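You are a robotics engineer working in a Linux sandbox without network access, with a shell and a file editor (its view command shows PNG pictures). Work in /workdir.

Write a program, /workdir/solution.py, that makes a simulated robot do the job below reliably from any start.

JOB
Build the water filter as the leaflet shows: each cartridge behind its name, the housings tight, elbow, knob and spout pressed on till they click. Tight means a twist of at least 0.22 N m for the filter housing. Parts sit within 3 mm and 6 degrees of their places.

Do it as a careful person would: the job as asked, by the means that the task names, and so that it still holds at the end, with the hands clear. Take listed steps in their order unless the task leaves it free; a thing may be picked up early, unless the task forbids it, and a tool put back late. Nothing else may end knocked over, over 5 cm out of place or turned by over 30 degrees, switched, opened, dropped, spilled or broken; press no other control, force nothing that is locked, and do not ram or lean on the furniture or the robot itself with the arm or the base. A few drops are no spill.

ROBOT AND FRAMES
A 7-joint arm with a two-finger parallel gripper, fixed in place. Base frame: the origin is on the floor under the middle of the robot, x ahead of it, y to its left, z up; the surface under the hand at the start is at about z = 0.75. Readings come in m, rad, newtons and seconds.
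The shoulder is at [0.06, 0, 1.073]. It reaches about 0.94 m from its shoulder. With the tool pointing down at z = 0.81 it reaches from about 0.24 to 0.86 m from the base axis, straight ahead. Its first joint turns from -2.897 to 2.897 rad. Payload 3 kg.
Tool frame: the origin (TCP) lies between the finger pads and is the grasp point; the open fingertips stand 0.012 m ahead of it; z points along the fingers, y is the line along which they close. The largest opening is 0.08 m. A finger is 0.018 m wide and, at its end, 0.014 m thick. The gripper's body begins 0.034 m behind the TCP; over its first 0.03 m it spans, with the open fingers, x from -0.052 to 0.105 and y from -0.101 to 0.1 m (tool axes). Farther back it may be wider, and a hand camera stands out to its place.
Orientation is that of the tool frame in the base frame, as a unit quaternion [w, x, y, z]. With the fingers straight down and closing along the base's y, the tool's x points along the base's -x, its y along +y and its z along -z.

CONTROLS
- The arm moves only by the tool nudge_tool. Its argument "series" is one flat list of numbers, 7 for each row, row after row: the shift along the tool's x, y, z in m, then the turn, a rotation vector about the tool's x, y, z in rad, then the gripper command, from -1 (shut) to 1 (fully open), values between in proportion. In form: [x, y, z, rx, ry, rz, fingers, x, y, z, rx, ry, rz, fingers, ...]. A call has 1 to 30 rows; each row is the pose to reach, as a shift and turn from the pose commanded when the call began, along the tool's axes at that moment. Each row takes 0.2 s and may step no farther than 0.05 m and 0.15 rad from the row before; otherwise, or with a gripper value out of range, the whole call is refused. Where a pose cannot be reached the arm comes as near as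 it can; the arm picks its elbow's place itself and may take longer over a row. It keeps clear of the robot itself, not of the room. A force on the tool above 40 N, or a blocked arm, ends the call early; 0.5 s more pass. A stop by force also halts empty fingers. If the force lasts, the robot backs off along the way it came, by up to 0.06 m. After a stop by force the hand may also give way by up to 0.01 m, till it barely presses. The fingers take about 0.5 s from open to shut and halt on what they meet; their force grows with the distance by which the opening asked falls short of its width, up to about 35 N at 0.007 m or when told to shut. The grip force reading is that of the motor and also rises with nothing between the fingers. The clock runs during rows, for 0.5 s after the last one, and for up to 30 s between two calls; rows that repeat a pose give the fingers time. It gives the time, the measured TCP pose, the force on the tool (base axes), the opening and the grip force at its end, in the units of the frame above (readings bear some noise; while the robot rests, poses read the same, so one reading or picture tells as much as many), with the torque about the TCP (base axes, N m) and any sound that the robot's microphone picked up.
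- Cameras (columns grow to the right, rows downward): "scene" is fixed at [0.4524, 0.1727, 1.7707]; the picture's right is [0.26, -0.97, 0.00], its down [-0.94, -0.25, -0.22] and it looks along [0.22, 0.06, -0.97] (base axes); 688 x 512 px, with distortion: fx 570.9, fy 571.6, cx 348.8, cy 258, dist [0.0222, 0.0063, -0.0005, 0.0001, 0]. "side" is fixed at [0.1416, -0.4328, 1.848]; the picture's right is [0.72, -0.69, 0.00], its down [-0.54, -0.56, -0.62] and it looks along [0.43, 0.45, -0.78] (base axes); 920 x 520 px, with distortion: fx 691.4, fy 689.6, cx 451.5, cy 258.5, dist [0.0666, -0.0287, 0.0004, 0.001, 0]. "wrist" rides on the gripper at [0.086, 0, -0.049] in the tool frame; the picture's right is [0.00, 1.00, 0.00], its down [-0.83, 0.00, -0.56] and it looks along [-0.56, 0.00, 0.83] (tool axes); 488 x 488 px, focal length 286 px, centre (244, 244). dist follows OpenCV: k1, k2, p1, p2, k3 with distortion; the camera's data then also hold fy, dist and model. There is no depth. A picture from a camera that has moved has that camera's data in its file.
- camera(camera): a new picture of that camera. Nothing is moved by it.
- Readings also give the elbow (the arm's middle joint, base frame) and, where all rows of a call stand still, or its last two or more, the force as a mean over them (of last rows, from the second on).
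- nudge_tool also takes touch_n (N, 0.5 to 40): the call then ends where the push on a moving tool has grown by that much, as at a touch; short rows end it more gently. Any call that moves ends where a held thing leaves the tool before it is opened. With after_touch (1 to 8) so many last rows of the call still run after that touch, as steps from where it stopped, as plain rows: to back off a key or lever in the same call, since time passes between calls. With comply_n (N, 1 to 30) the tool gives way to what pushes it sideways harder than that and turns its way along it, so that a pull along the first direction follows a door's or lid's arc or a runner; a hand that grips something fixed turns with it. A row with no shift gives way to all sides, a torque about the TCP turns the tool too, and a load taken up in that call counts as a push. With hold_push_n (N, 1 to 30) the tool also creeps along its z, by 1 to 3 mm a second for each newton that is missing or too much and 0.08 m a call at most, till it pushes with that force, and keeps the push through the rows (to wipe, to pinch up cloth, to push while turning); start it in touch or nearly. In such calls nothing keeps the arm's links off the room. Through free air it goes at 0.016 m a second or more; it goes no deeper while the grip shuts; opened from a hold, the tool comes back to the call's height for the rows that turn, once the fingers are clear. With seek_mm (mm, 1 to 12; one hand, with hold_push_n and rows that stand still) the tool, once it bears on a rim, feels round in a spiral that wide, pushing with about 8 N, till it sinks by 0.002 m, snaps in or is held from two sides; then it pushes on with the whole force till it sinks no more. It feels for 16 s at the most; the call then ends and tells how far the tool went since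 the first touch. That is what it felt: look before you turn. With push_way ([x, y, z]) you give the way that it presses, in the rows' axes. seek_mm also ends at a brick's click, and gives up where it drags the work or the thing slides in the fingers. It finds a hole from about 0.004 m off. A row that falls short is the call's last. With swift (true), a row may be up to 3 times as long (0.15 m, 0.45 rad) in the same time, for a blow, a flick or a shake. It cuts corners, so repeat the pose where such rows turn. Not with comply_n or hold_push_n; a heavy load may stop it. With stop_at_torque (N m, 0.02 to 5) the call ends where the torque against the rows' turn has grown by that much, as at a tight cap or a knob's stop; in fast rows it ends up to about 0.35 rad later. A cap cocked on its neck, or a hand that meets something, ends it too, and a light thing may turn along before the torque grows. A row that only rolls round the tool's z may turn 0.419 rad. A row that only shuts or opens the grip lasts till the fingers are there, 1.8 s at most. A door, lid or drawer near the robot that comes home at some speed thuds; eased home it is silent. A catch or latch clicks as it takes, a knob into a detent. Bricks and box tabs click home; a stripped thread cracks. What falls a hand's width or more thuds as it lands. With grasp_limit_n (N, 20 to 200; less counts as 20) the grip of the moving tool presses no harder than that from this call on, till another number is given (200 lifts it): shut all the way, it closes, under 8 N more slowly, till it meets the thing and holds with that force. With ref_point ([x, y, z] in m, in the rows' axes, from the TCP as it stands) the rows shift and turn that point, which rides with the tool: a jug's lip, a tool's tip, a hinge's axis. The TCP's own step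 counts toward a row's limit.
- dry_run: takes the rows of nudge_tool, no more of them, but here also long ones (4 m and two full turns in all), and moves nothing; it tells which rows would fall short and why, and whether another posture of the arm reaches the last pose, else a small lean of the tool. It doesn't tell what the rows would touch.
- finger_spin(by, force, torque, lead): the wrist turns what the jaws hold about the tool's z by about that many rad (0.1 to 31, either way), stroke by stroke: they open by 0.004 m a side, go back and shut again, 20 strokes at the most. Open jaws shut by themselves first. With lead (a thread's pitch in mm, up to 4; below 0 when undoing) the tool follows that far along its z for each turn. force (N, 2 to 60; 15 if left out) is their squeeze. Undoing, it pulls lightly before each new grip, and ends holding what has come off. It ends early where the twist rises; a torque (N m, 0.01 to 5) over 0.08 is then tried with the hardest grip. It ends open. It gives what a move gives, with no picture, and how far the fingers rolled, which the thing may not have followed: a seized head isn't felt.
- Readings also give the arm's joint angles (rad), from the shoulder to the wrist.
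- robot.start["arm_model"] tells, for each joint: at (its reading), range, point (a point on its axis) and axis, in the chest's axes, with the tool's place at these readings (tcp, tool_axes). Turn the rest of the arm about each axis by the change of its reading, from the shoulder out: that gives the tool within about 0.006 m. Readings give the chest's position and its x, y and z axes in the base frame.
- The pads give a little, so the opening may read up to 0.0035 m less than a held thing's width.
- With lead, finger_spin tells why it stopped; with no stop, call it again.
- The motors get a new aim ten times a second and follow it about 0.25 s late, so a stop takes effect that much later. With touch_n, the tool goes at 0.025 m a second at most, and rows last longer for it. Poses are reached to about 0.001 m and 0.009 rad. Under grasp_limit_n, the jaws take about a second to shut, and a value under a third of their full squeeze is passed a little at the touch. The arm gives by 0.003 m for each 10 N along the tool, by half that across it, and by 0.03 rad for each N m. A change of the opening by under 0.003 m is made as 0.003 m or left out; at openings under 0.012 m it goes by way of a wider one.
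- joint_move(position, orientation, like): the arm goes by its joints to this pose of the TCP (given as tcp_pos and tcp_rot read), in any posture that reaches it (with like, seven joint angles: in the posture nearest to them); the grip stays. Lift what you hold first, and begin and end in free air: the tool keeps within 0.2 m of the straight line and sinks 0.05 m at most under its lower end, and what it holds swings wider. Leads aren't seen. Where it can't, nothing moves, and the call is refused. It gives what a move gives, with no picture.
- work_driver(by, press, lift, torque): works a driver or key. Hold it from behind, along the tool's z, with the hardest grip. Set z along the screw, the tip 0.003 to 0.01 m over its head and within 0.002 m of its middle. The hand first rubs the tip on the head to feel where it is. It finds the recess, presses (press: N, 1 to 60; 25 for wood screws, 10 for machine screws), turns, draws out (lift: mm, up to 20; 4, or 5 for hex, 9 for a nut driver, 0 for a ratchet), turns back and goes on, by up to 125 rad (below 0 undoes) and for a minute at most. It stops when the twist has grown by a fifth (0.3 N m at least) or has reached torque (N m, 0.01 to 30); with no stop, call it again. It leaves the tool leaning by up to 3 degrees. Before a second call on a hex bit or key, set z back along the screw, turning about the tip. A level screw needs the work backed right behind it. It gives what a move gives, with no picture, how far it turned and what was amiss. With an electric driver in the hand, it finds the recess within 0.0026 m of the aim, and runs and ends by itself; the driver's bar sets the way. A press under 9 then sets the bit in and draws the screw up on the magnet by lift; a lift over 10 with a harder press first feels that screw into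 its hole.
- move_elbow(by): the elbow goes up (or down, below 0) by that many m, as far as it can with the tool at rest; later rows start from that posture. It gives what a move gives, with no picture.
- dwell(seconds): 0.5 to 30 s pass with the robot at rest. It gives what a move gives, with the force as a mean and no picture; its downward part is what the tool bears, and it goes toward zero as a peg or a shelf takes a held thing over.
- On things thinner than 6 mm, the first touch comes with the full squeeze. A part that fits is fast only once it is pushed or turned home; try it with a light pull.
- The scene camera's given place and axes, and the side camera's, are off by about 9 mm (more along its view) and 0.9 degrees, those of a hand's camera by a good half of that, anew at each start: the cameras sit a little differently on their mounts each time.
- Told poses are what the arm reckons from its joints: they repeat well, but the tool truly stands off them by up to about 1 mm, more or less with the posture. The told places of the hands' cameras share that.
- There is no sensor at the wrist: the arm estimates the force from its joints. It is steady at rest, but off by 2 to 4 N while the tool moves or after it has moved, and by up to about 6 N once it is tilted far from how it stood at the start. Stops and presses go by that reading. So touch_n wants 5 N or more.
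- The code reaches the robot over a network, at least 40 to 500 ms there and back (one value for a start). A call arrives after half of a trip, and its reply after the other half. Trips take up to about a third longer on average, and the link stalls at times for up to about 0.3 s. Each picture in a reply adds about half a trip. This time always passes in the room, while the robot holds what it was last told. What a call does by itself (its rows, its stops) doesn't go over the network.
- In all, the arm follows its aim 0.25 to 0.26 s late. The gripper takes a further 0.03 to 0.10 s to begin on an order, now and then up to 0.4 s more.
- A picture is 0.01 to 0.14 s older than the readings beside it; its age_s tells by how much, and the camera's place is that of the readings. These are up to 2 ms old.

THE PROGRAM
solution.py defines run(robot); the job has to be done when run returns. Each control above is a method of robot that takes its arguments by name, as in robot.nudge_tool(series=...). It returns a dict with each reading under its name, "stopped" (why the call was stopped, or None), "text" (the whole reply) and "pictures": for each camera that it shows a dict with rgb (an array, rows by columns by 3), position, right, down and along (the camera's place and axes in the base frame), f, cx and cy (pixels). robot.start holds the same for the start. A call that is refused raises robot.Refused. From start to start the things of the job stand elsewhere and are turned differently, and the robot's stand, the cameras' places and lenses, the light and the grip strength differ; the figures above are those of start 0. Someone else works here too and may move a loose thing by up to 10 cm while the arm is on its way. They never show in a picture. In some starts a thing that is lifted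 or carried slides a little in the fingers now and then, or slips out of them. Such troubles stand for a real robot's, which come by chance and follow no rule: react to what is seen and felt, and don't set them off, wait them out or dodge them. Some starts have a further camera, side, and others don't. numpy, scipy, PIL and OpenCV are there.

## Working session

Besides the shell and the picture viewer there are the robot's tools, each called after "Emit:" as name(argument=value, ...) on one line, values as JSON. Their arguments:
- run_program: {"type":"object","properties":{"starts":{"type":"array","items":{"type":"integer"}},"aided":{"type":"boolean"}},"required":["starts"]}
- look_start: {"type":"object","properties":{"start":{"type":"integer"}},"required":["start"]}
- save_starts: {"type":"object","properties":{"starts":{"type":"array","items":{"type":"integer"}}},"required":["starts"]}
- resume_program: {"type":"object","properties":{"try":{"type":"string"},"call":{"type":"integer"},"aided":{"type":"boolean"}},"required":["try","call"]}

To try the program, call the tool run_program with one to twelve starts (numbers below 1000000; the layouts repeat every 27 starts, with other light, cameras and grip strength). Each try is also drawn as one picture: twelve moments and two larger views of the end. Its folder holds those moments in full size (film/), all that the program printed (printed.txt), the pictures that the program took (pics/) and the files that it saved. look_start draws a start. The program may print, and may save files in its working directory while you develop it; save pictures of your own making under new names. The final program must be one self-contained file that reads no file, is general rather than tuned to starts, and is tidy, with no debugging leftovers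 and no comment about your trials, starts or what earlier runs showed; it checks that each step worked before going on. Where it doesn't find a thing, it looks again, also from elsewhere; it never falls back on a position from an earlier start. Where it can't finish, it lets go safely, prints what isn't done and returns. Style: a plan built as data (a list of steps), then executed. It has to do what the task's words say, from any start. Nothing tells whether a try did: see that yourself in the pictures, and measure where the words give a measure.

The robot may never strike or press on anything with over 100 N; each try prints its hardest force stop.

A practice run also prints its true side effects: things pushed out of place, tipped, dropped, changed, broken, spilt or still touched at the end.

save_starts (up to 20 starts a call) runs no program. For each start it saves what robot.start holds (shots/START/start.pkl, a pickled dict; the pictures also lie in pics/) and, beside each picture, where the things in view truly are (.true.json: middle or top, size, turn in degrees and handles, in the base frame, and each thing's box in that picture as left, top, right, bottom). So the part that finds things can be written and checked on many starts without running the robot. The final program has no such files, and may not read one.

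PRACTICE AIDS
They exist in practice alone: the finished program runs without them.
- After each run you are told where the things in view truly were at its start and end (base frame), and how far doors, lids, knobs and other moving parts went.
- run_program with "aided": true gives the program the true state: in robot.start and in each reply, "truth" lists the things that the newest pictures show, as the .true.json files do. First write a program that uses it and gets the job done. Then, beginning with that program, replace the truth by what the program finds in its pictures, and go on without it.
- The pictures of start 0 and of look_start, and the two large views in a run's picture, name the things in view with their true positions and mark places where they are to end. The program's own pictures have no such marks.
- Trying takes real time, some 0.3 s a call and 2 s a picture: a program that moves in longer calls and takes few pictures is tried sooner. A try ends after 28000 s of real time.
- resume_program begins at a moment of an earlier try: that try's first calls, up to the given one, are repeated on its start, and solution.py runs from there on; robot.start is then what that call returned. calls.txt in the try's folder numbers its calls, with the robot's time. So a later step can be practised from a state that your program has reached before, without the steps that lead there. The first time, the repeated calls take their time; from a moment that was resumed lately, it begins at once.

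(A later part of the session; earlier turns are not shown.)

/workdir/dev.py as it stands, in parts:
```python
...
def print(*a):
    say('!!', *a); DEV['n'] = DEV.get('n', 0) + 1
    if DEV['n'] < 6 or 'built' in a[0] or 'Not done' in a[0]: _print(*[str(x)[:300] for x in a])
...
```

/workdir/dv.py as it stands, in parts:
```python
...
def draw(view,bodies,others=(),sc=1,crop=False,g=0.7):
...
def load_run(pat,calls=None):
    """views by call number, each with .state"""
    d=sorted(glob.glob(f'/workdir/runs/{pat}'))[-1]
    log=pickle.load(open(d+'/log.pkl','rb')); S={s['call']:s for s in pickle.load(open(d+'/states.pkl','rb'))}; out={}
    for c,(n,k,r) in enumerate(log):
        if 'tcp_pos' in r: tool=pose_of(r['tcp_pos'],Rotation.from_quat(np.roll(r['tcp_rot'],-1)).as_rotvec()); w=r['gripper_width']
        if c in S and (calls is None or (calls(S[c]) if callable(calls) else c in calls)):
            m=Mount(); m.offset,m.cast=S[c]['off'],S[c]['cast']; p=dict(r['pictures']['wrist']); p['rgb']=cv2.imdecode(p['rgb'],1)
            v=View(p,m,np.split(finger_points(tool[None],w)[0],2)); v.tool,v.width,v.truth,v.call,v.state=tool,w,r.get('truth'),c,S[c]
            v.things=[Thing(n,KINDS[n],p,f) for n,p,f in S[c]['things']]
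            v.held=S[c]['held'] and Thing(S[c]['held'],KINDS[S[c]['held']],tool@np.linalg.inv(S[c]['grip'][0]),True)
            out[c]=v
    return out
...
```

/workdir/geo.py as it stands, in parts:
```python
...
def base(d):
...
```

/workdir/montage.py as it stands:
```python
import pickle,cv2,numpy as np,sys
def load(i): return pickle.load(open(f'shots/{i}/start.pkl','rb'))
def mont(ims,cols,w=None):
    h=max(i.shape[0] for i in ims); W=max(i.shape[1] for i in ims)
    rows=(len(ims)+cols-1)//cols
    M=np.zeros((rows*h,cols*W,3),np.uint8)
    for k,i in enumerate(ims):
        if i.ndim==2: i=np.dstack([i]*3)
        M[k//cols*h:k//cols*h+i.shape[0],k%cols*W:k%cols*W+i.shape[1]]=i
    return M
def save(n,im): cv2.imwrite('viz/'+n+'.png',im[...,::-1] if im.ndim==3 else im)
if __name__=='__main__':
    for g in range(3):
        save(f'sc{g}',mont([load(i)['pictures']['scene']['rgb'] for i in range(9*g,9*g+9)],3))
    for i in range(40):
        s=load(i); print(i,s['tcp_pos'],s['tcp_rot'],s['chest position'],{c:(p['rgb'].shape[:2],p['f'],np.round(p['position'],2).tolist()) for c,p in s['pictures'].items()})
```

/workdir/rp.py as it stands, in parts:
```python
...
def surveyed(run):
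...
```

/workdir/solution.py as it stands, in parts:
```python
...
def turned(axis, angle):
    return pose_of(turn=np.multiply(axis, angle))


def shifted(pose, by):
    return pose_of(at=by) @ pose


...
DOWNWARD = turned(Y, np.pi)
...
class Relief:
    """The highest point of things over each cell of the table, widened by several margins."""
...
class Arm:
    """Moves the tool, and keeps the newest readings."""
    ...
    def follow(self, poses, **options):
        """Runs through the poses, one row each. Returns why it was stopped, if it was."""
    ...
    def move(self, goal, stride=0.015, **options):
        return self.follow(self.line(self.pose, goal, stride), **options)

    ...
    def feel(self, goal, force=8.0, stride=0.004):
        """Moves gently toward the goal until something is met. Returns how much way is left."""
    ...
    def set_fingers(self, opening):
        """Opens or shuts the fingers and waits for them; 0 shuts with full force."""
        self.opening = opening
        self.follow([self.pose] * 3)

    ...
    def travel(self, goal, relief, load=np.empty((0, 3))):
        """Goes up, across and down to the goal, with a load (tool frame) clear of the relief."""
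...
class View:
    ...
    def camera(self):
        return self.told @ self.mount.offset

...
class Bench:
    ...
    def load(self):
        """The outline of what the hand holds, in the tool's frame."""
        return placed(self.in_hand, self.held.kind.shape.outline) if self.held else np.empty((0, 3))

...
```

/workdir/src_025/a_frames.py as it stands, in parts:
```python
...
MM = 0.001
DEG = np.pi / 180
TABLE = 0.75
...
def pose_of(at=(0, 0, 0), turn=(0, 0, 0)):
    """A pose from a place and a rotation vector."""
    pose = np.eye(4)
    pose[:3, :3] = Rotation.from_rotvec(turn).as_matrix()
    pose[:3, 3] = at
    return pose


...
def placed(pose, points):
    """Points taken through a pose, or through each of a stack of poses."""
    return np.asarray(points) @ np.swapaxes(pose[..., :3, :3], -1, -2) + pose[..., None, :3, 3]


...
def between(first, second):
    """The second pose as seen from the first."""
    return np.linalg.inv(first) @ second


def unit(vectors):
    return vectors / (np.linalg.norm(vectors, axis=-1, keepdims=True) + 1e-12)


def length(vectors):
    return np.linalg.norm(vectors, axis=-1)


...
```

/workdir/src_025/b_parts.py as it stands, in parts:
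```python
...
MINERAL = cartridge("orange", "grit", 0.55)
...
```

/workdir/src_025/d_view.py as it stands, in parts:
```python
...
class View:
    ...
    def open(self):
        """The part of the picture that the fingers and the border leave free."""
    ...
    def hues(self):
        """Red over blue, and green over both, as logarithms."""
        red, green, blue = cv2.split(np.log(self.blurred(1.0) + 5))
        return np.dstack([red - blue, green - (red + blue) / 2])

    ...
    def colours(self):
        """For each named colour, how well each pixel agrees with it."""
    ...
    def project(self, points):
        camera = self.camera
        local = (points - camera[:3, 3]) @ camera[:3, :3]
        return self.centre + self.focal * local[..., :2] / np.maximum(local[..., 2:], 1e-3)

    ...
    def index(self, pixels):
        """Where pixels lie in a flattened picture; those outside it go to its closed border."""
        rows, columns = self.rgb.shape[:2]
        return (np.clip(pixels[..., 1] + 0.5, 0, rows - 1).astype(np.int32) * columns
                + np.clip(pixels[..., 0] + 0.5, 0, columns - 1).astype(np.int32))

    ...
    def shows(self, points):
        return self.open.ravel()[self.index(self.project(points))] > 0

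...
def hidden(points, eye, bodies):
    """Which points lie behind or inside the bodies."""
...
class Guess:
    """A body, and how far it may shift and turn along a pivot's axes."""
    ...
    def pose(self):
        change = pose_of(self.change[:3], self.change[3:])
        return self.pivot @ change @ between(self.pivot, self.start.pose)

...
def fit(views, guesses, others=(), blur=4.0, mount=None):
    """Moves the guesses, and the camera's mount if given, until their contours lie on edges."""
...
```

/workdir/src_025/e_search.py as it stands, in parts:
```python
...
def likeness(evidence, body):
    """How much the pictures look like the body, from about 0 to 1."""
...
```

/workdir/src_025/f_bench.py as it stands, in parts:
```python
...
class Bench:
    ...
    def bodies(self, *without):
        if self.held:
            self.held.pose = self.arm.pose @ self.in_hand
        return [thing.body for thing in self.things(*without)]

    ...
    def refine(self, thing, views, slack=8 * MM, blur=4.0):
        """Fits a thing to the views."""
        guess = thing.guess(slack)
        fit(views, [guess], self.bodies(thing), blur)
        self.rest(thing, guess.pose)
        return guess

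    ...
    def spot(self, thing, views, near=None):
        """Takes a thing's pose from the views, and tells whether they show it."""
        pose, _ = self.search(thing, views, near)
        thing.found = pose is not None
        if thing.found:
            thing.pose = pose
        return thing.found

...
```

```bash
cd /workdir && export OMP_NUM_THREADS=1 && cat > t51.py <<'E'
from rp import *
b=surveyed('026_start121')
b.base.pose=pose_of((.66,.066,TABLE),180*DEG*Z)
V=[b.view(c,w) for c,w in ((113,0),(116,0),(119,0),(123,.016),(135,.016))]
print(b.refine(b.base,V,8*MM,6).support,b.base.pose[:3,3])
th=b.loose[0]; th.found=False
print(b.spot(th,V[:2],np.array([.75,.04,.77])),th.middle,th.pose[:3,2])
for n in (2,3,5):
  for play in ((3*MM,3*DEG),(5*MM,12*DEG)):
    g=Guess(th.body,pose_of(th.middle),[6*MM,6*MM,play[0],play[1],play[1],1e-4]); fit(V[:n],[g],b.bodies(th),blur=4)
    t=replace(th,pose=g.pose); print(n,t.middle,g.pose[:3,2],np.degrees(np.arccos(g.pose[2,2])),g.support,b.likeness(t,V[:n]))
print(between(b.base.pose,g.pose)[:3,3]*1000)
pickle.dump((g.pose,b.base.pose,b.mount.offset),open('/tmp/ring121.pkl','wb'))
save('m',mont([cv2.resize(draw(v,[g.body],b.bodies(th),crop=300),(300,300)) for v in V],5))
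E
python t51.py
cat > t52.py <<'E'
from dv import *
# grit against wood
rows=[]
for d in sorted(glob.glob('runs/01[789]*')):
    if not os.path.exists(d+'/states.pkl'): continue
    n=[0]
    def pick(s):
        n[0]+=1; return 8<n[0]<22 and n[0]%2==0
    V=load_run(d[5:],pick); last=list(load_run(d[5:],lambda s:s['call']>60 and s['call']<75).values())
    if not last: continue
    th=[t for t in last[0].things if t.kind is MINERAL and t.found]
    if not th: continue
    th=th[0]; others=[t.body for t in last[0].things if t.found and t is not th]
    G,W=[],[]
    for v in V.values():
        v.mount.offset=last[0].mount.offset; v.mount.cast=last[0].mount.cast
        P=placed(th.pose,MINERAL.shape.coat); k=(MINERAL.shape.coat_colour=='grit')&(abs(MINERAL.shape.coat[:,2]-.045)<.03)
        nrm=unit((P-th.pose[:3,3])*[1,1,0]); k&=((unit(v.eye-P)*nrm).sum(1)>.35)&v.shows(P)&~hidden(P+2*MM*unit(v.eye-P),v.eye,others)&(length(P-v.eye)<.5)
        h=v.hues()-np.float32(v.mount.cast); L=np.log(np.float32(v.rgb).mean(2)+10)
        hp=abs(cv2.GaussianBlur(L,(0,0),.7)-cv2.medianBlur(cv2.GaussianBlur(L,(0,0),.7),5))
        tex=cv2.medianBlur(np.uint8(np.clip(cv2.GaussianBlur(hp,(0,0),1)*1000,0,255)),7)
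        F=np.dstack([cv2.GaussianBlur(h,(0,0),1.2),tex]).reshape(-1,3)
        if k.sum()>8: G.append(F[v.index(v.project(P[k]))])
        w=ndimage.binary_erosion(v.colours['wood']>.7,iterations=4).ravel(); W.append(F[w][::50])
    if not G: continue
    G,W=np.vstack(G),np.vstack(W)
    f=lambda A,i,m=1:np.round(np.percentile(A[:,i],[10,50,90])*m).astype(int)
    print(d[5:],len(G),'warm',f(G,0,100),f(W,0,100),'green',f(G,1,1000),f(W,1,1000),'tex',f(G,2),f(W,2),flush=True)
E
timeout 500 python t52.py
```

```text
0.7211069241824134 [0.66  0.065 0.75 ]
True [0.742 0.052 0.789] [-0.103  0.283  0.954]
2 [0.742 0.052 0.79 ] [-0.117  0.315  0.942] 19.657689547236092 0.894685992978167 0.06562915553642482
2 [0.742 0.052 0.79 ] [-0.12   0.317  0.941] 19.81432407562484 0.8876124542509518 0.08797181838838587
3 [0.742 0.052 0.79 ] [-0.115  0.316  0.942] 19.633320694684137 0.8940415339498514 0.15770539897311997
3 [0.742 0.052 0.79 ] [-0.116  0.317  0.941] 19.710150077308676 0.8966306254153823 0.15186591517176745
5 [0.742 0.052 0.79 ] [-0.12   0.316  0.941] 19.75692591786541 0.8452727649985567 0.3407852407978712
5 [0.742 0.052 0.79 ] [-0.121  0.317  0.941] 19.81415939746673 0.8484582573097458 0.33393865072397766
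[-82.345  13.186  37.466]
017_start23 44 warm [53 64 73] [32 42 56] green [ 9 20 45] [49 63 76] tex [32 44 60] [ 2  4 10]
017_start27 70 warm [44 53 66] [29 43 49] green [16 30 56] [52 66 82] tex [ 62  80 123] [ 3  7 11]
017_start31 68 warm [50 59 68] [37 46 53] green [ 7 23 44] [45 60 73] tex [ 57  91 130] [ 3  5 13]
017_start36 70 warm [55 63 68] [34 44 62] green [ 3 17 36] [40 58 83] tex [ 50  72 104] [ 3  7 16]
017_start37 70 warm [37 44 52] [33 41 46] green [-10   5  25] [48 62 75] tex [23 32 44] [2 4 6]
018_start58 70 warm [52 58 63] [35 43 50] green [ 0 17 26] [45 58 70] tex [51 69 97] [3 4 9]
018_start64 62 warm [53 62 74] [37 44 52] green [34 56 80] [51 63 77] tex [39 50 66] [1 2 5]
018_start74 70 warm [40 52 70] [34 42 49] green [-5 13 53] [47 61 74] tex [40 54 75] [ 1  6 10]
019_start58 55 warm [50 58 63] [36 44 51] green [10 21 29] [48 59 72] tex [46 60 85] [ 3  5 10]
019_start66 65 warm [47 56 66] [36 45 54] green [-3 23 40] [50 61 75] tex [ 49  74 101] [2 3 7]
019_start70 47 warm [41 50 58] [21 42 48] green [-12   4  20] [ 57  73 111] tex [22 33 45] [0 3 6]
019_start76 60 warm [48 55 65] [38 45 53] green [ 1 14 36] [44 59 74] tex [29 36 53] [2 5 8]
019_start79 73 warm [46 55 64] [32 43 49] green [12 31 60] [53 70 83] tex [43 55 77] [ 3  6 12]
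```

View /workdir/viz/m.png

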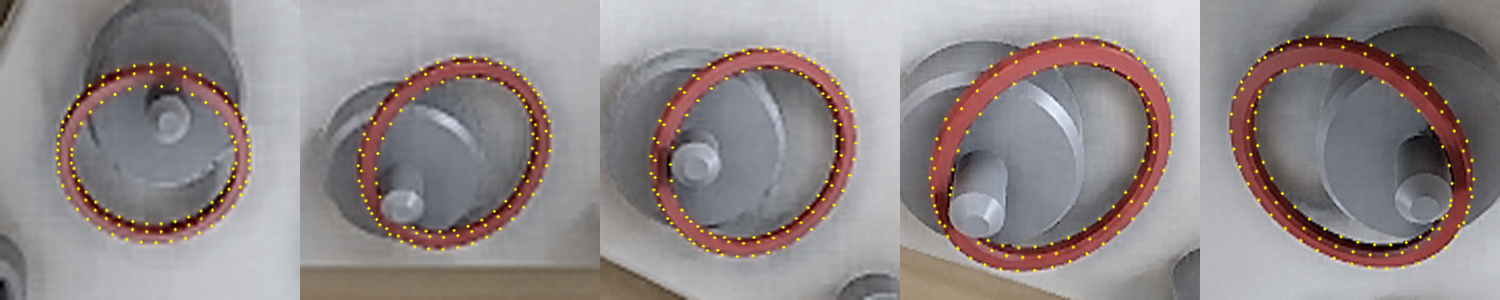

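```bash
cd /workdir && cat src/*.py > solution.py && cat >> solution.py <<'E'

import pickle
def run(robot):
    st = pickle.load(open('/workdir/shots/121/start.pkl', 'rb'))
    class R:
        start = dict(st, **{k: v for k, v in robot.start.items() if k != 'pictures'})
        def __getattr__(s, n): return getattr(robot, n)
    R.start['arm_model'] = st['arm_model']
    arm = Arm(R())
    ring, base, off = pickle.load(open('/tmp/ring121.pkl', 'rb'))
    def tr(tag):
        r = robot.camera(camera='wrist')
        t = [t for t in r['truth'] if 'ring' in t['name']]
        t = min(t, key=lambda t: length(np.array(t['centre']) - arm.pose[:3, 3]))
        print(tag, 'w', arm.width, 'f', arm.reading['finger_force'], 'F', arm.force, 'ring-tcp', np.round((t['centre'] - arm.pose[:3, 3]) * 1000, 1), t.get('tilt'), t['foot_top_z'])
    n = ring[:3, 2]; y = unit(np.cross(Z, n)); mid = placed(ring, [[0, 0, 2 * MM]])[0]
    tool = pose_of(mid + 9 * MM * Z, np.arctan2(-y[0], y[1]) * Z) @ DOWNWARD
    if tool[0, 0] > 0: tool = tool @ turned(Z, np.pi)
    arm.set_fingers(0.072)
    arm.move(shifted(tool, 0.05 * Z)); tr('over')
    print('left', arm.feel(tool)); tr('down')
    for w in (0.055, 0.051, 0.046):
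        arm.set_fingers(w); arm.follow([arm.pose] * 3); tr('shut %g' % w)
        try:
            print(arm.move(shifted(tool, 0.03 * Z), 0.006)); tr('lifted')
        except Mishap as e: print(e)
        arm.feel(tool); tr('back')
    print(arm.move(shifted(tool, 0.03 * Z), 0.006))
    arm.move(shifted(tool, [-0.2, 0, 0.05]), 0.045); tr('carried')
    arm.feel(shifted(tool, [-0.2, 0, TABLE + 0.024 - tool[2, 3]])); tr('lowered')
    arm.set_fingers(0.072); arm.move(shifted(arm.pose, 0.04 * Z)); tr('left')
E
```

```text
(no output)
```

Emit:
resume_program(try="026_start121", call=119, aided=true)

```text
start 121: the program ran to its end; ended at 430 s after 35 calls; force stops 0; side effects: none; picture: runs/028_start121/film.png
truly, at the start (base frame, m): filter base middle [0.726, 0.099, 0.779], turned -177.0 degrees; seal ring middle [0.627, 0.324, 0.768], turned 90.0 degrees; sediment cartridge middle [0.84, 0.422, 0.803], turned -40.0 degrees; seal ring middle [0.725, 0.324, 0.768], turned 90.0 degrees; carbon cartridge middle [0.623, 0.439, 0.803], turned 50.0 degrees; seal ring middle [0.823, 0.324, 0.768], turned 90.0 degrees; mineral cartridge middle [0.74, 0.436, 0.803], turned -170.0 degrees; filter housing middle [0.61, -0.127, 0.822], turned 86.0 degrees; filter housing middle [0.708, -0.135, 0.822], turned 86.0 degrees; filter housing middle [0.806, -0.142, 0.822], turned 86.0 degrees; inlet elbow middle [0.59, -0.232, 0.78], turned -94.0 degrees; valve knob middle [0.688, -0.24, 0.768], turned 86.0 degrees; filter spout middle [0.8, -0.227, 0.768], turned 176.0 degrees; housing board middle [0.704, -0.183, 0.762], turned -94.0 degrees; checked towel middle [0.705, -0.4, 0.773], its own corners [[0.709, -0.394, 0.751], [0.775, -0.328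, 0.756], [0.67, -0.394, 0.78], [0.574, -0.377, 0.751]], 20% lying open
truly, at the end (base frame, m): filter base middle [0.66, 0.066, 0.779], turned 180.0 degrees; seal ring middle [0.74, 0.042, 0.789], turned 137.0 degrees; sediment cartridge middle [0.84, 0.422, 0.803], turned -40.0 degrees; seal ring middle [0.725, 0.324, 0.768], turned 90.0 degrees; carbon cartridge middle [0.623, 0.439, 0.803], turned 50.0 degrees; seal ring middle [0.823, 0.324, 0.768], turned 90.0 degrees; mineral cartridge middle [0.74, 0.436, 0.803], turned -170.0 degrees; filter housing middle [0.61, -0.127, 0.822], turned 86.0 degrees; filter housing middle [0.708, -0.135, 0.822], turned 86.0 degrees; filter housing middle [0.806, -0.142, 0.822], turned 86.0 degrees; inlet elbow middle [0.59, -0.232, 0.78], turned -94.0 degrees; valve knob middle [0.688, -0.24, 0.768], turned 86.0 degrees; filter spout middle [0.8, -0.227, 0.768], turned 176.0 degrees; housing board middle [0.704, -0.183, 0.762], turned -94.0 degrees; cartridge board middle [0.725, 0.372, 0.758], turned -90.0 degrees; filter leaflet middle [0.995, 0.097, 0.883], turned -90.0 degrees
over w 0.0722 f 0.0 F [ 0.1 -0.1  0.2] ring-tcp [  0.7   1.4 -60.2] 19 [0.774, 0.805]
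left 0.0003056460297080143
down w 0.0722 f 0.1 F [-0.2 -0.1  0.4] ring-tcp [-0.4  1.2 -9.5] 19 [0.774, 0.805]
shut 0.055 w 0.0572 f 14.4 F [-0.3  0.   0.5] ring-tcp [-0.3  1.2 -7.7] 19 [0.776, 0.806]
the part slipped from the fingers
back w 0.0533 f 0.0 F [1.5 0.3 1.5] ring-tcp [-1.1 -7.6 -7.8] 22 [0.776, 0.805]
shut 0.051 w 0.0503 f 0.1 F [1.6 0.3 1.3] ring-tcp [-1.  -9.5 -9.9] 18 [0.777, 0.801]
None
lifted w 0.0503 f 0.1 F [ 0.7  1.4 -1.4] ring-tcp [ -1.3 -10.1 -39.8] 18 [0.777, 0.801]
back w 0.0503 f 0.1 F [-0.4  0.1  1.5] ring-tcp [-1.6 -9.8 -9. ] 19 [0.777, 0.801]
shut 0.046 w 0.0464 f 0.9 F [-1.1  0.5  1.3] ring-tcp [-1.5 -9.9 -9.2] 19 [0.777, 0.801]
None
lifted w 0.0463 f 0.0 F [ 0.3 -0.2 -2. ] ring-tcp [ -1.1 -11.  -39.5] 19 [0.776, 0.802]
back w 0.0464 f 0.5 F [0.4 1.3 2.4] ring-tcp [-1.4 -9.8 -9.5] 19 [0.776, 0.802]
None
carried w 0.0463 f 0.1 F [ 0.6  1.1 -0.5] ring-tcp [197.9 -10.8 -60.2] 19 [0.776, 0.803]
lowered w 0.0461 f 0.0 F [ 0.8 -0.1  0.4] ring-tcp [197.1 -10.  -15.2] 19 [0.776, 0.803]
left w 0.0723 f 0.1 F [ 0.7 -0.1 -1.1] ring-tcp [197.3  -9.8 -54.7] 19 [0.776, 0.803]
```

```bash
cd /workdir && ls runs/028_start121/pics | head -30 | tr '\n' ' '; python - <<'E'
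import glob
from PIL import Image
P=sorted(glob.glob('/workdir/runs/028_start121/pics/*_wrist.png'))[-15:][:6]
W=Image.new('RGB',(488*3,300*2))
for i,p in enumerate(P): W.paste(Image.open(p).crop((0,188,488,488)),(488*(i%3),300*(i//3)))
W.save('/workdir/viz/m.png'); print(P)
E
sed -i 's/tool = pose_of(mid + 9 \* MM \* Z/tool = pose_of(mid + 4 * MM * Z/; s/for w in (0.055, 0.051, 0.046):/for w in (0.055,):/' solution.py
```

```text
148_wrist.json 148_wrist.png 151_wrist.json 151_wrist.png 154_wrist.json 154_wrist.png 157_wrist.json 157_wrist.png 160_wrist.json 160_wrist.png 163_wrist.json 163_wrist.png 165_wrist.json 165_wrist.png 167_wrist.json 167_wrist.png 170_wrist.json 170_wrist.png 172_wrist.json 172_wrist.png 176_wrist.json 176_wrist.png 179_wrist.json 179_wrist.png 182_wrist.json 182_wrist.png 185_wrist.json 185_wrist.png ['/workdir/runs/028_start121/pics/148_wrist.png', '/workdir/runs/028_start121/pics/151_wrist.png', '/workdir/runs/028_start121/pics/154_wrist.png', '/workdir/runs/028_start121/pics/157_wrist.png', '/workdir/runs/028_start121/pics/160_wrist.png', '/workdir/runs/028_start121/pics/163_wrist.png']
```

View /workdir/viz/m.png

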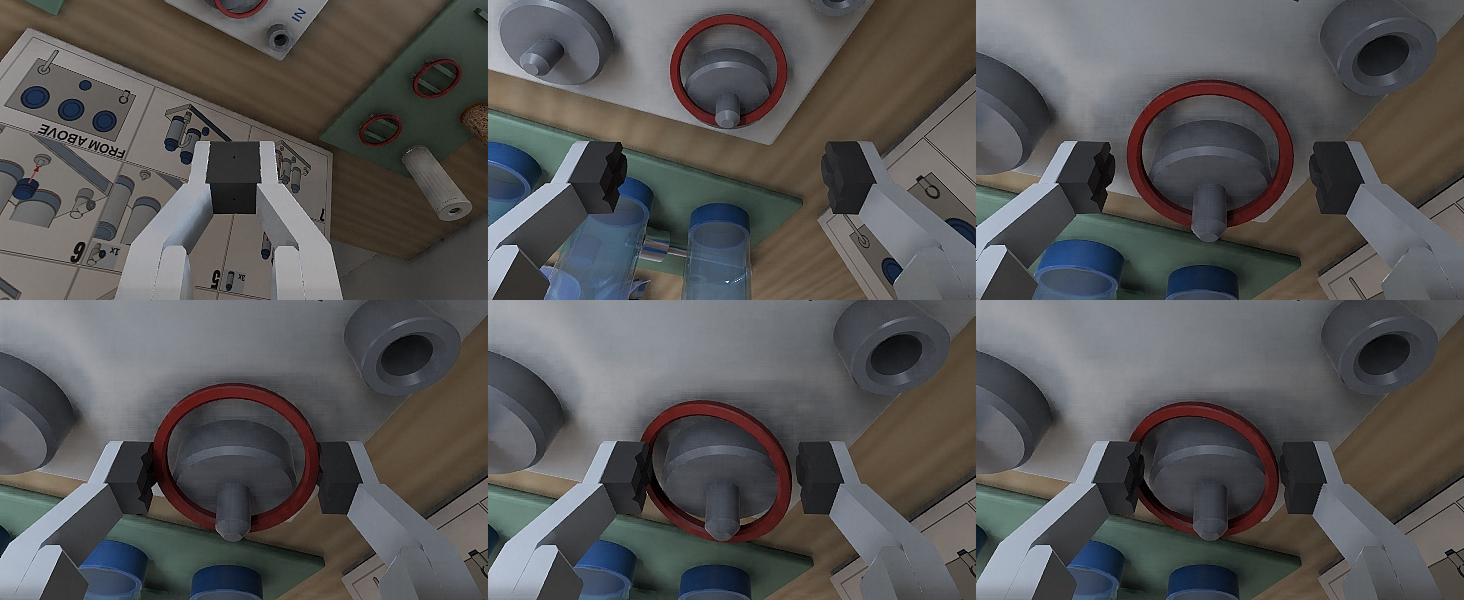

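Emit:
resume_program(try="026_start121", call=119, aided=true)

```text
start 121: the program ran to its end; ended at 414 s after 21 calls; force stops 0; side effects: none; picture: runs/029_start121/film.png
truly, at the start (base frame, m): filter base middle [0.726, 0.099, 0.779], turned -177.0 degrees; seal ring middle [0.627, 0.324, 0.768], turned 90.0 degrees; sediment cartridge middle [0.84, 0.422, 0.803], turned -40.0 degrees; seal ring middle [0.725, 0.324, 0.768], turned 90.0 degrees; carbon cartridge middle [0.623, 0.439, 0.803], turned 50.0 degrees; seal ring middle [0.823, 0.324, 0.768], turned 90.0 degrees; mineral cartridge middle [0.74, 0.436, 0.803], turned -170.0 degrees; filter housing middle [0.61, -0.127, 0.822], turned 86.0 degrees; filter housing middle [0.708, -0.135, 0.822], turned 86.0 degrees; filter housing middle [0.806, -0.142, 0.822], turned 86.0 degrees; inlet elbow middle [0.59, -0.232, 0.78], turned -94.0 degrees; valve knob middle [0.688, -0.24, 0.768], turned 86.0 degrees; filter spout middle [0.8, -0.227, 0.768], turned 176.0 degrees; housing board middle [0.704, -0.183, 0.762], turned -94.0 degrees; checked towel middle [0.705, -0.4, 0.773], its own corners [[0.709, -0.394, 0.751], [0.775, -0.328, 0.756], [0.67, -0.394, 0.78], [0.574, -0.377, 0.751]], 20% lying open
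truly, at the end (base frame, m): filter base middle [0.66, 0.066, 0.779], turned 180.0 degrees; seal ring middle [0.741, 0.04, 0.789], turned 137.0 degrees; sediment cartridge middle [0.84, 0.422, 0.803], turned -40.0 degrees; seal ring middle [0.725, 0.324, 0.768], turned 90.0 degrees; carbon cartridge middle [0.623, 0.439, 0.803], turned 50.0 degrees; seal ring middle [0.823, 0.324, 0.768], turned 90.0 degrees; mineral cartridge middle [0.74, 0.436, 0.803], turned -170.0 degrees; filter housing middle [0.61, -0.127, 0.822], turned 86.0 degrees; filter housing middle [0.708, -0.135, 0.822], turned 86.0 degrees; filter housing middle [0.806, -0.142, 0.822], turned 86.0 degrees; inlet elbow middle [0.59, -0.232, 0.78], turned -94.0 degrees; valve knob middle [0.688, -0.24, 0.768], turned 86.0 degrees; filter spout middle [0.8, -0.227, 0.768], turned 176.0 degrees; housing board middle [0.704, -0.183, 0.762], turned -94.0 degrees; cartridge board middle [0.725, 0.372, 0.758], turned -90.0 degrees; filter leaflet middle [0.995, 0.097, 0.883], turned -90.0 degrees
over w 0.0722 f 0.0 F [-0.1 -0.1  0.3] ring-tcp [  0.2   1.8 -54.5] 19 [0.774, 0.805]
left 0.0011053101879933162
down w 0.0722 f 0.1 F [-0.2 -0.1  0.1] ring-tcp [ 0.1  0.2 -5.3] 19 [0.774, 0.805]
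shut 0.055 w 0.0572 f 11.0 F [-0.3 -0.2  0.1] ring-tcp [ 0.2  0.3 -4.3] 19 [0.775, 0.805]
the part slipped from the fingers
back w 0.0543 f 0.1 F [-0.6 -1.6  3.4] ring-tcp [ -3.5 -10.4  -1.7] 28 [0.771, 0.814]
None
carried w 0.0542 f 0.1 F [1.  0.7 0.4] ring-tcp [197.3 -11.6 -55.5] 19 [0.775, 0.803]
lowered w 0.054 f 0.0 F [-1.3  0.   1.5] ring-tcp [197.6 -11.3 -15.5] 19 [0.775, 0.803]
left w 0.0722 f 0.0 F [ 0.9 -0.9 -1.6] ring-tcp [199.7 -11.4 -55.1] 19 [0.775, 0.803]
```

```bash
cd /workdir && cat src/*.py > solution.py && cat >> solution.py <<'E'

def run(robot):
    arm = Arm(robot)
    seen = {}
    def tr(tag, quiet=False):
        r = robot.camera(camera='wrist')
        t = [t for t in r['truth'] if 'ring' in t['name']]
        t = min(t, key=lambda t: length(np.array(t['centre']) - arm.pose[:3, 3]))
        if not quiet: print(tag, 'w', arm.width, 'f', arm.reading['finger_force'], 'ring-tcp', np.round((t['centre'] - arm.pose[:3, 3]) * 1000, 1), t.get('tilt'))
        return np.array(t['centre'])
    base = pose_of((0.613, -0.014, TABLE), 176 * DEG * Z)
    rel = Relief(np.array([[.5, 0, TABLE]]), TABLE + 0.11)
    def at(p, yaw=0): return pose_of(p, yaw * Z) @ DOWNWARD
    def across(mid, tips, w, yaw, to=None):
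        tool = at(mid + (12 - tips) * MM * Z, yaw)
        arm.set_fingers(0.072); arm.travel(shifted(tool, 0.05 * Z), rel)
        arm.feel(tool); arm.set_fingers(w); tr('shut %g tips %g' % (w, tips))
        try:
            arm.move(shifted(tool, 0.025 * Z), 0.006); tr(' lifted')
            if to is not None:
                arm.travel(shifted(at(to, yaw), 0.02 * Z), rel); tr(' carried'); arm.feel(at(to, yaw))
            else: arm.feel(tool)
        except Mishap as e: print(e)
        arm.set_fingers(0.072); arm.move(shifted(arm.pose, 0.05 * Z)); return tr(' left')
    p = np.array([0.577, 0.274, 0.768])
    p = across(p, 5, 0.054, 0, np.array([0.45, 0.15, TABLE + 0.014]))
    p = across(p, 1.5, 0, 0)
    for off, w in (((14, 0), 0.054), ((14, 0), 0), ((-14, 0), 0.054)):
        hook = placed(base, [[88 * MM, 28 * MM, 0.06]])[0] + np.r_[off, 0] * MM
        p = across(p, 1.5, 0.054, 0, hook)
        p = across(p, 6, w, 0, np.array([0.45, 0.15, TABLE + 0.021]))
E
```

```text
(no output)
```

Emit:
run_program(starts=[118], aided=true)

```text
start 118: the program ran to its end; ended at 171 s after 122 calls; force stops 0; side effects: none; picture: runs/030_start118/film.png
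truly, at the start (base frame, m): filter base middle [0.613, -0.014, 0.779], turned 176.0 degrees; seal ring middle [0.577, 0.274, 0.768], turned 90.0 degrees; sediment cartridge middle [0.773, 0.374, 0.803], turned 90.0 degrees; seal ring middle [0.675, 0.274, 0.768], turned 90.0 degrees; carbon cartridge middle [0.577, 0.374, 0.803], turned 90.0 degrees; seal ring middle [0.773, 0.274, 0.768], turned 90.0 degrees; mineral cartridge middle [0.675, 0.374, 0.803], turned 90.0 degrees; filter housing middle [0.571, -0.175, 0.822], turned 89.0 degrees; filter housing middle [0.669, -0.176, 0.822], turned 89.0 degrees; filter housing middle [0.767, -0.177, 0.822], turned 89.0 degrees; inlet elbow middle [0.524, -0.286, 0.767], turned -68.0 degrees; valve knob middle [0.655, -0.282, 0.768], turned 89.0 degrees; filter spout middle [0.752, -0.284, 0.844], turned -91.0 degrees; housing board middle [0.668, -0.224, 0.762], turned -91.0 degrees
truly, at the end (base frame, m): filter base middle [0.613, -0.014, 0.779], turned 176.0 degrees; seal ring middle [0.577, 0.275, 0.768], turned 90.0 degrees; sediment cartridge middle [0.773, 0.375, 0.803], turned 90.0 degrees; seal ring middle [0.675, 0.275, 0.768], turned 90.0 degrees; carbon cartridge middle [0.579, 0.374, 0.803], turned 94.0 degrees; seal ring middle [0.773, 0.275, 0.768], turned 90.0 degrees; mineral cartridge middle [0.675, 0.375, 0.803], turned 90.0 degrees; filter housing middle [0.571, -0.175, 0.822], turned 89.0 degrees; filter housing middle [0.669, -0.176, 0.822], turned 89.0 degrees; filter housing middle [0.767, -0.177, 0.822], turned 89.0 degrees; inlet elbow middle [0.524, -0.286, 0.767], turned -68.0 degrees; valve knob middle [0.655, -0.282, 0.768], turned 89.0 degrees; filter spout middle [0.752, -0.284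, 0.844], turned -91.0 degrees; cartridge board middle [0.675, 0.323, 0.758], turned -90.0 degrees; napkin middle [0.616, 0.514, 0.77], its own corners [[0.641, 0.494, 0.751], [0.505, 0.486, 0.77], [0.535, 0.532, 0.814], [0.758, 0.534, 0.756]], 21% lying open; housing board middle [0.668, -0.224, 0.762], turned -91.0 degrees
shut 0.054 tips 5 w 0.054 f 0.0 ring-tcp [ -0.5   0.2 -45.6] 0
 lifted w 0.054 f 0.1 ring-tcp [ -1.5  -0.9 -42.2] 0
 carried w 0.054 f 0.1 ring-tcp [126.9 124.3 -15.9] 0
 left w 0.072 f 0.1 ring-tcp [127.6 123.8 -45.9] 0
shut 0 tips 1.5 w 0.0 f 26.2 ring-tcp [ -0.6  -0.4 -45.9] 0
 lifted w 0.0 f 26.3 ring-tcp [ -1.8  -0.9 -43. ] 0
 left w 0.072 f 0.0 ring-tcp [ -2.1  -1.6 -91.8] 0
shut 0.054 tips 1.5 w 0.054 f 0.1 ring-tcp [ -1.    0.4 -45.8] 0
 lifted w 0.054 f 0.1 ring-tcp [ -1.4  -0.2 -42.6] 0
 carried w 0.054 f 0.0 ring-tcp [ 40.  310.4 -62.4] 0
 left w 0.072 f 0.1 ring-tcp [ 39.1 309.5 -91.6] 0
shut 0.054 tips 6 w 0.054 f 0.0 ring-tcp [ -0.6  -0.3 -46. ] 0
 lifted w 0.054 f 0.2 ring-tcp [ -2.   -0.9 -41.8] 0
 carried w 0.054 f 0.1 ring-tcp [126.3 124.3 -23.2] 0
 left w 0.072 f 0.1 ring-tcp [127.7 124.5 -52.6] 0
shut 0.054 tips 1.5 w 0.054 f 0.0 ring-tcp [ -0.1   0.  -45.6] 0
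 lifted w 0.054 f 0.1 ring-tcp [ -1.4  -1.  -42.8] 0
 carried w 0.054 f 0.1 ring-tcp [ 39.3 311.3 -61.9] 0
 left w 0.072 f 0.0 ring-tcp [ 40.6 310.7 -92. ] 0
shut 0 tips 6 w 0.0 f 27.1 ring-tcp [ -0.5   0.1 -45.6] 0
 lifted w 0.0 f 27.4 ring-tcp [ -1.5  -1.  -41.9] 0
 carried w 0.0 f 27.2 ring-tcp [127.1 125.3 -23. ] 0
 left w 0.072 f 0.1 ring-tcp [126.7 124.9 -52.4] 0
shut 0.054 tips 1.5 w 0.054 f 0.1 ring-tcp [ -0.4  -0.4 -45.3] 0
 lifted w 0.054 f 0.0 ring-tcp [ -1.4  -0.9 -43.1] 0
 carried w 0.054 f 0.0 ring-tcp [ 67.2 310.9 -62.5] 0
 left w 0.072 f 0.1 ring-tcp [ 68.3 311.1 -91.2] 0
shut 0.054 tips 6 w 0.054 f 0.1 ring-tcp [ -0.1  -0.3 -45.9] 0
 lifted w 0.054 f 0.0 ring-tcp [ -2.1  -1.4 -41.9] 0
 carried w 0.054 f 0.0 ring-tcp [126.9 124.5 -22.8] 0
 left w 0.072 f 0.1 ring-tcp [126.7 125.3 -52.5] 0
```

```bash
cd /workdir && sed -i 's/p = across(p, 5, 0.054, 0, np/p = across(p, 5, 0.054, 1.57, np/' solution.py
```

```text
(no output)
```

Emit:
run_program(starts=[118], aided=true)

```text
start 118: the program ran to its end; ended at 181 s after 127 calls; force stops 0; side effects: none; picture: runs/031_start118/film.png
truly, at the start (base frame, m): filter base middle [0.613, -0.014, 0.779], turned 176.0 degrees; seal ring middle [0.577, 0.274, 0.768], turned 90.0 degrees; sediment cartridge middle [0.773, 0.374, 0.803], turned 90.0 degrees; seal ring middle [0.675, 0.274, 0.768], turned 90.0 degrees; carbon cartridge middle [0.577, 0.374, 0.803], turned 90.0 degrees; seal ring middle [0.773, 0.274, 0.768], turned 90.0 degrees; mineral cartridge middle [0.675, 0.374, 0.803], turned 90.0 degrees; filter housing middle [0.571, -0.175, 0.822], turned 89.0 degrees; filter housing middle [0.669, -0.176, 0.822], turned 89.0 degrees; filter housing middle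 [0.767, -0.177, 0.822], turned 89.0 degrees; inlet elbow middle [0.524, -0.286, 0.767], turned -68.0 degrees; valve knob middle [0.655, -0.282, 0.768], turned 89.0 degrees; filter spout middle [0.752, -0.284, 0.844], turned -91.0 degrees; housing board middle [0.668, -0.224, 0.762], turned -91.0 degrees
truly, at the end (base frame, m): filter base middle [0.613, -0.014, 0.779], turned 176.0 degrees; seal ring middle [0.577, 0.276, 0.768], turned 89.0 degrees; sediment cartridge middle [0.773, 0.375, 0.803], turned 90.0 degrees; seal ring middle [0.675, 0.275, 0.768], turned 90.0 degrees; carbon cartridge middle [0.579, 0.375, 0.803], turned 94.0 degrees; seal ring middle [0.773, 0.275, 0.768], turned 90.0 degrees; mineral cartridge middle [0.675, 0.375, 0.803], turned 90.0 degrees; filter housing middle [0.571, -0.175, 0.822], turned 89.0 degrees; filter housing middle [0.669, -0.176, 0.822], turned 89.0 degrees; filter housing middle [0.767, -0.177, 0.822], turned 89.0 degrees; inlet elbow middle [0.524, -0.286, 0.767], turned -68.0 degrees; valve knob middle [0.655, -0.282, 0.768], turned 89.0 degrees; filter spout middle [0.752, -0.284, 0.844], turned -91.0 degrees; cartridge board middle [0.675, 0.323, 0.758], turned -90.0 degrees; napkin middle [0.616, 0.514, 0.77], its own corners [[0.641, 0.494, 0.751], [0.505, 0.486, 0.77], [0.535, 0.532, 0.814], [0.758, 0.534, 0.756]], 21% lying open; housing board middle [0.668, -0.224, 0.762], turned -91.0 degrees
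shut 0.054 tips 5 w 0.0544 f 1.3 ring-tcp [ 0.   0.1 -6.8] 0
 lifted w 0.054 f 0.2 ring-tcp [  0.    1.  -31.5] 0
 carried w 0.054 f 0.1 ring-tcp [127.  125.6 -15.9] 0
 left w 0.072 f 0.0 ring-tcp [127.6 124.8 -45.9] 0
shut 0 tips 1.5 w 0.0 f 26.2 ring-tcp [ -0.2   0.  -46.1] 0
 lifted w 0.0 f 26.1 ring-tcp [ -1.4  -0.6 -42.9] 0
 left w 0.072 f 0.1 ring-tcp [ -2.   -1.5 -91.1] 0
shut 0.054 tips 1.5 w 0.054 f 0.1 ring-tcp [ -0.1  -0.4 -45.9] 0
 lifted w 0.054 f 0.0 ring-tcp [ -0.6  -0.8 -43.3] 0
 carried w 0.054 f 0.0 ring-tcp [ 40.  311.3 -62.1] 0
 left w 0.072 f 0.0 ring-tcp [ 40.3 311.1 -91.7] 0
shut 0.054 tips 6 w 0.054 f 0.1 ring-tcp [ -0.1   0.  -45.7] 0
 lifted w 0.054 f 0.1 ring-tcp [ -1.9  -1.2 -41.8] 0
 carried w 0.054 f 0.0 ring-tcp [126.3 126.5 -22.9] 0
 left w 0.072 f 0.1 ring-tcp [127.9 126.  -53. ] 0
shut 0.054 tips 1.5 w 0.054 f 0.1 ring-tcp [ -0.2  -0.4 -46.2] 0
 lifted w 0.054 f 0.1 ring-tcp [ -1.8  -1.2 -43.2] 0
 carried w 0.054 f 0.1 ring-tcp [ 39.3 311.5 -62.2] 0
 left w 0.072 f 0.1 ring-tcp [ 39.9 311.4 -92. ] 0
shut 0 tips 6 w 0.0 f 27.5 ring-tcp [ -0.2   0.2 -45.4] 0
 lifted w 0.0 f 27.5 ring-tcp [ -1.5  -1.  -42. ] 0
 carried w 0.0 f 27.5 ring-tcp [126.4 126.5 -22.8] 0
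 left w 0.072 f 0.1 ring-tcp [127.  125.8 -52.8] 0
shut 0.054 tips 1.5 w 0.054 f 0.0 ring-tcp [ -0.1   0.3 -45.7] 0
 lifted w 0.054 f 0.1 ring-tcp [ -0.9  -0.7 -42.8] 0
 carried w 0.054 f 0.1 ring-tcp [ 68.  311.2 -61.8] 0
 left w 0.072 f 0.0 ring-tcp [ 67.7 311.9 -92. ] 0
shut 0.054 tips 6 w 0.054 f 0.1 ring-tcp [  0.1   0.3 -45.5] 0
 lifted w 0.054 f 0.1 ring-tcp [ -2.3  -1.2 -41.8] 0
 carried w 0.054 f 0.1 ring-tcp [126.4 125.5 -22.6] 0
 left w 0.072 f 0.0 ring-tcp [127.4 126.4 -54.1] 0
```

```bash
cd /workdir && python - <<'E'
s=open('solution.py').read()
i=s.index("    p = np.array([0.577, 0.274, 0.768])")
s=s[:i]+'''    p = np.array([0.577, 0.274, 0.768])
    for w, tips in ((0.046, 5), (0.035, 5), (0.0, 5), (0.0, 1.5)):
        p = across(p, tips, w, 1.57)
'''
open('solution.py','w').write(s)
E
```

```text
(no output)
```

Emit:
run_program(starts=[118], aided=true)

```text
start 118: the program ran to its end; ended at 72 s after 48 calls; force stops 0; side effects: none; picture: runs/032_start118/film.png
truly, at the start (base frame, m): filter base middle [0.613, -0.014, 0.779], turned 176.0 degrees; seal ring middle [0.577, 0.274, 0.768], turned 90.0 degrees; sediment cartridge middle [0.773, 0.374, 0.803], turned 90.0 degrees; seal ring middle [0.675, 0.274, 0.768], turned 90.0 degrees; carbon cartridge middle [0.577, 0.374, 0.803], turned 90.0 degrees; seal ring middle [0.773, 0.274, 0.768], turned 90.0 degrees; mineral cartridge middle [0.675, 0.374, 0.803], turned 90.0 degrees; filter housing middle [0.571, -0.175, 0.822], turned 89.0 degrees; filter housing middle [0.669, -0.176, 0.822], turned 89.0 degrees; filter housing middle [0.767, -0.177, 0.822], turned 89.0 degrees; inlet elbow middle [0.524, -0.286, 0.767], turned -68.0 degrees; valve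 knob middle [0.655, -0.282, 0.768], turned 89.0 degrees; filter spout middle [0.752, -0.284, 0.844], turned -91.0 degrees; housing board middle [0.668, -0.224, 0.762], turned -91.0 degrees
truly, at the end (base frame, m): filter base middle [0.613, -0.014, 0.779], turned 176.0 degrees; seal ring middle [0.575, 0.274, 0.768], turned 90.0 degrees; sediment cartridge middle [0.772, 0.374, 0.803], turned 90.0 degrees; seal ring middle [0.674, 0.274, 0.768], turned 90.0 degrees; carbon cartridge middle [0.576, 0.374, 0.803], turned 90.0 degrees; seal ring middle [0.772, 0.274, 0.768], turned 90.0 degrees; mineral cartridge middle [0.674, 0.374, 0.803], turned 90.0 degrees; filter housing middle [0.571, -0.175, 0.822], turned 89.0 degrees; filter housing middle [0.669, -0.176, 0.822], turned 89.0 degrees; filter housing middle [0.767, -0.177, 0.822], turned 89.0 degrees; inlet elbow middle [0.524, -0.286, 0.767], turned -68.0 degrees; valve knob middle [0.655, -0.282, 0.768], turned 89.0 degrees; filter spout middle [0.752, -0.284, 0.844], turned -91.0 degrees; cartridge board middle [0.674, 0.322, 0.758], turned -90.0 degrees; napkin middle [0.616, 0.514, 0.77], its own corners [[0.641, 0.494, 0.751], [0.505, 0.486, 0.77], [0.535, 0.532, 0.814], [0.758, 0.534, 0.756]], 21% lying open
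shut 0.046 tips 5 w 0.0464 f 1.0 ring-tcp [-0.2  0.2 -7.4] 0
 lifted w 0.0461 f 0.1 ring-tcp [ -1.    0.9 -31.6] 0
 left w 0.072 f 0.0 ring-tcp [ -0.8   1.5 -65.2] 0
shut 0.035 tips 5 w 0.0356 f 2.6 ring-tcp [ 0.4  0.  -7.2] 0
 lifted w 0.0349 f 0.0 ring-tcp [ -0.3  -1.  -32.1] 0
 left w 0.072 f 0.0 ring-tcp [ -0.1  -1.8 -64.7] 0
shut 0 tips 5 w 0.0317 f 35.8 ring-tcp [-0.5  0.4 -7.6] 0
 lifted w 0.0317 f 35.9 ring-tcp [-0.3  1.1 -7.2] 6
 left w 0.0716 f 0.0 ring-tcp [  0.5   0.2 -57.8] 0
shut 0 tips 1.5 w 0.0256 f 35.8 ring-tcp [ 0.  -0.2 -8.6] 1
 lifted w 0.0256 f 36.2 ring-tcp [-0.2  0.1 -8.9] 1
 left w 0.072 f 0.0 ring-tcp [ -0.4   0.5 -60.5] 0
```

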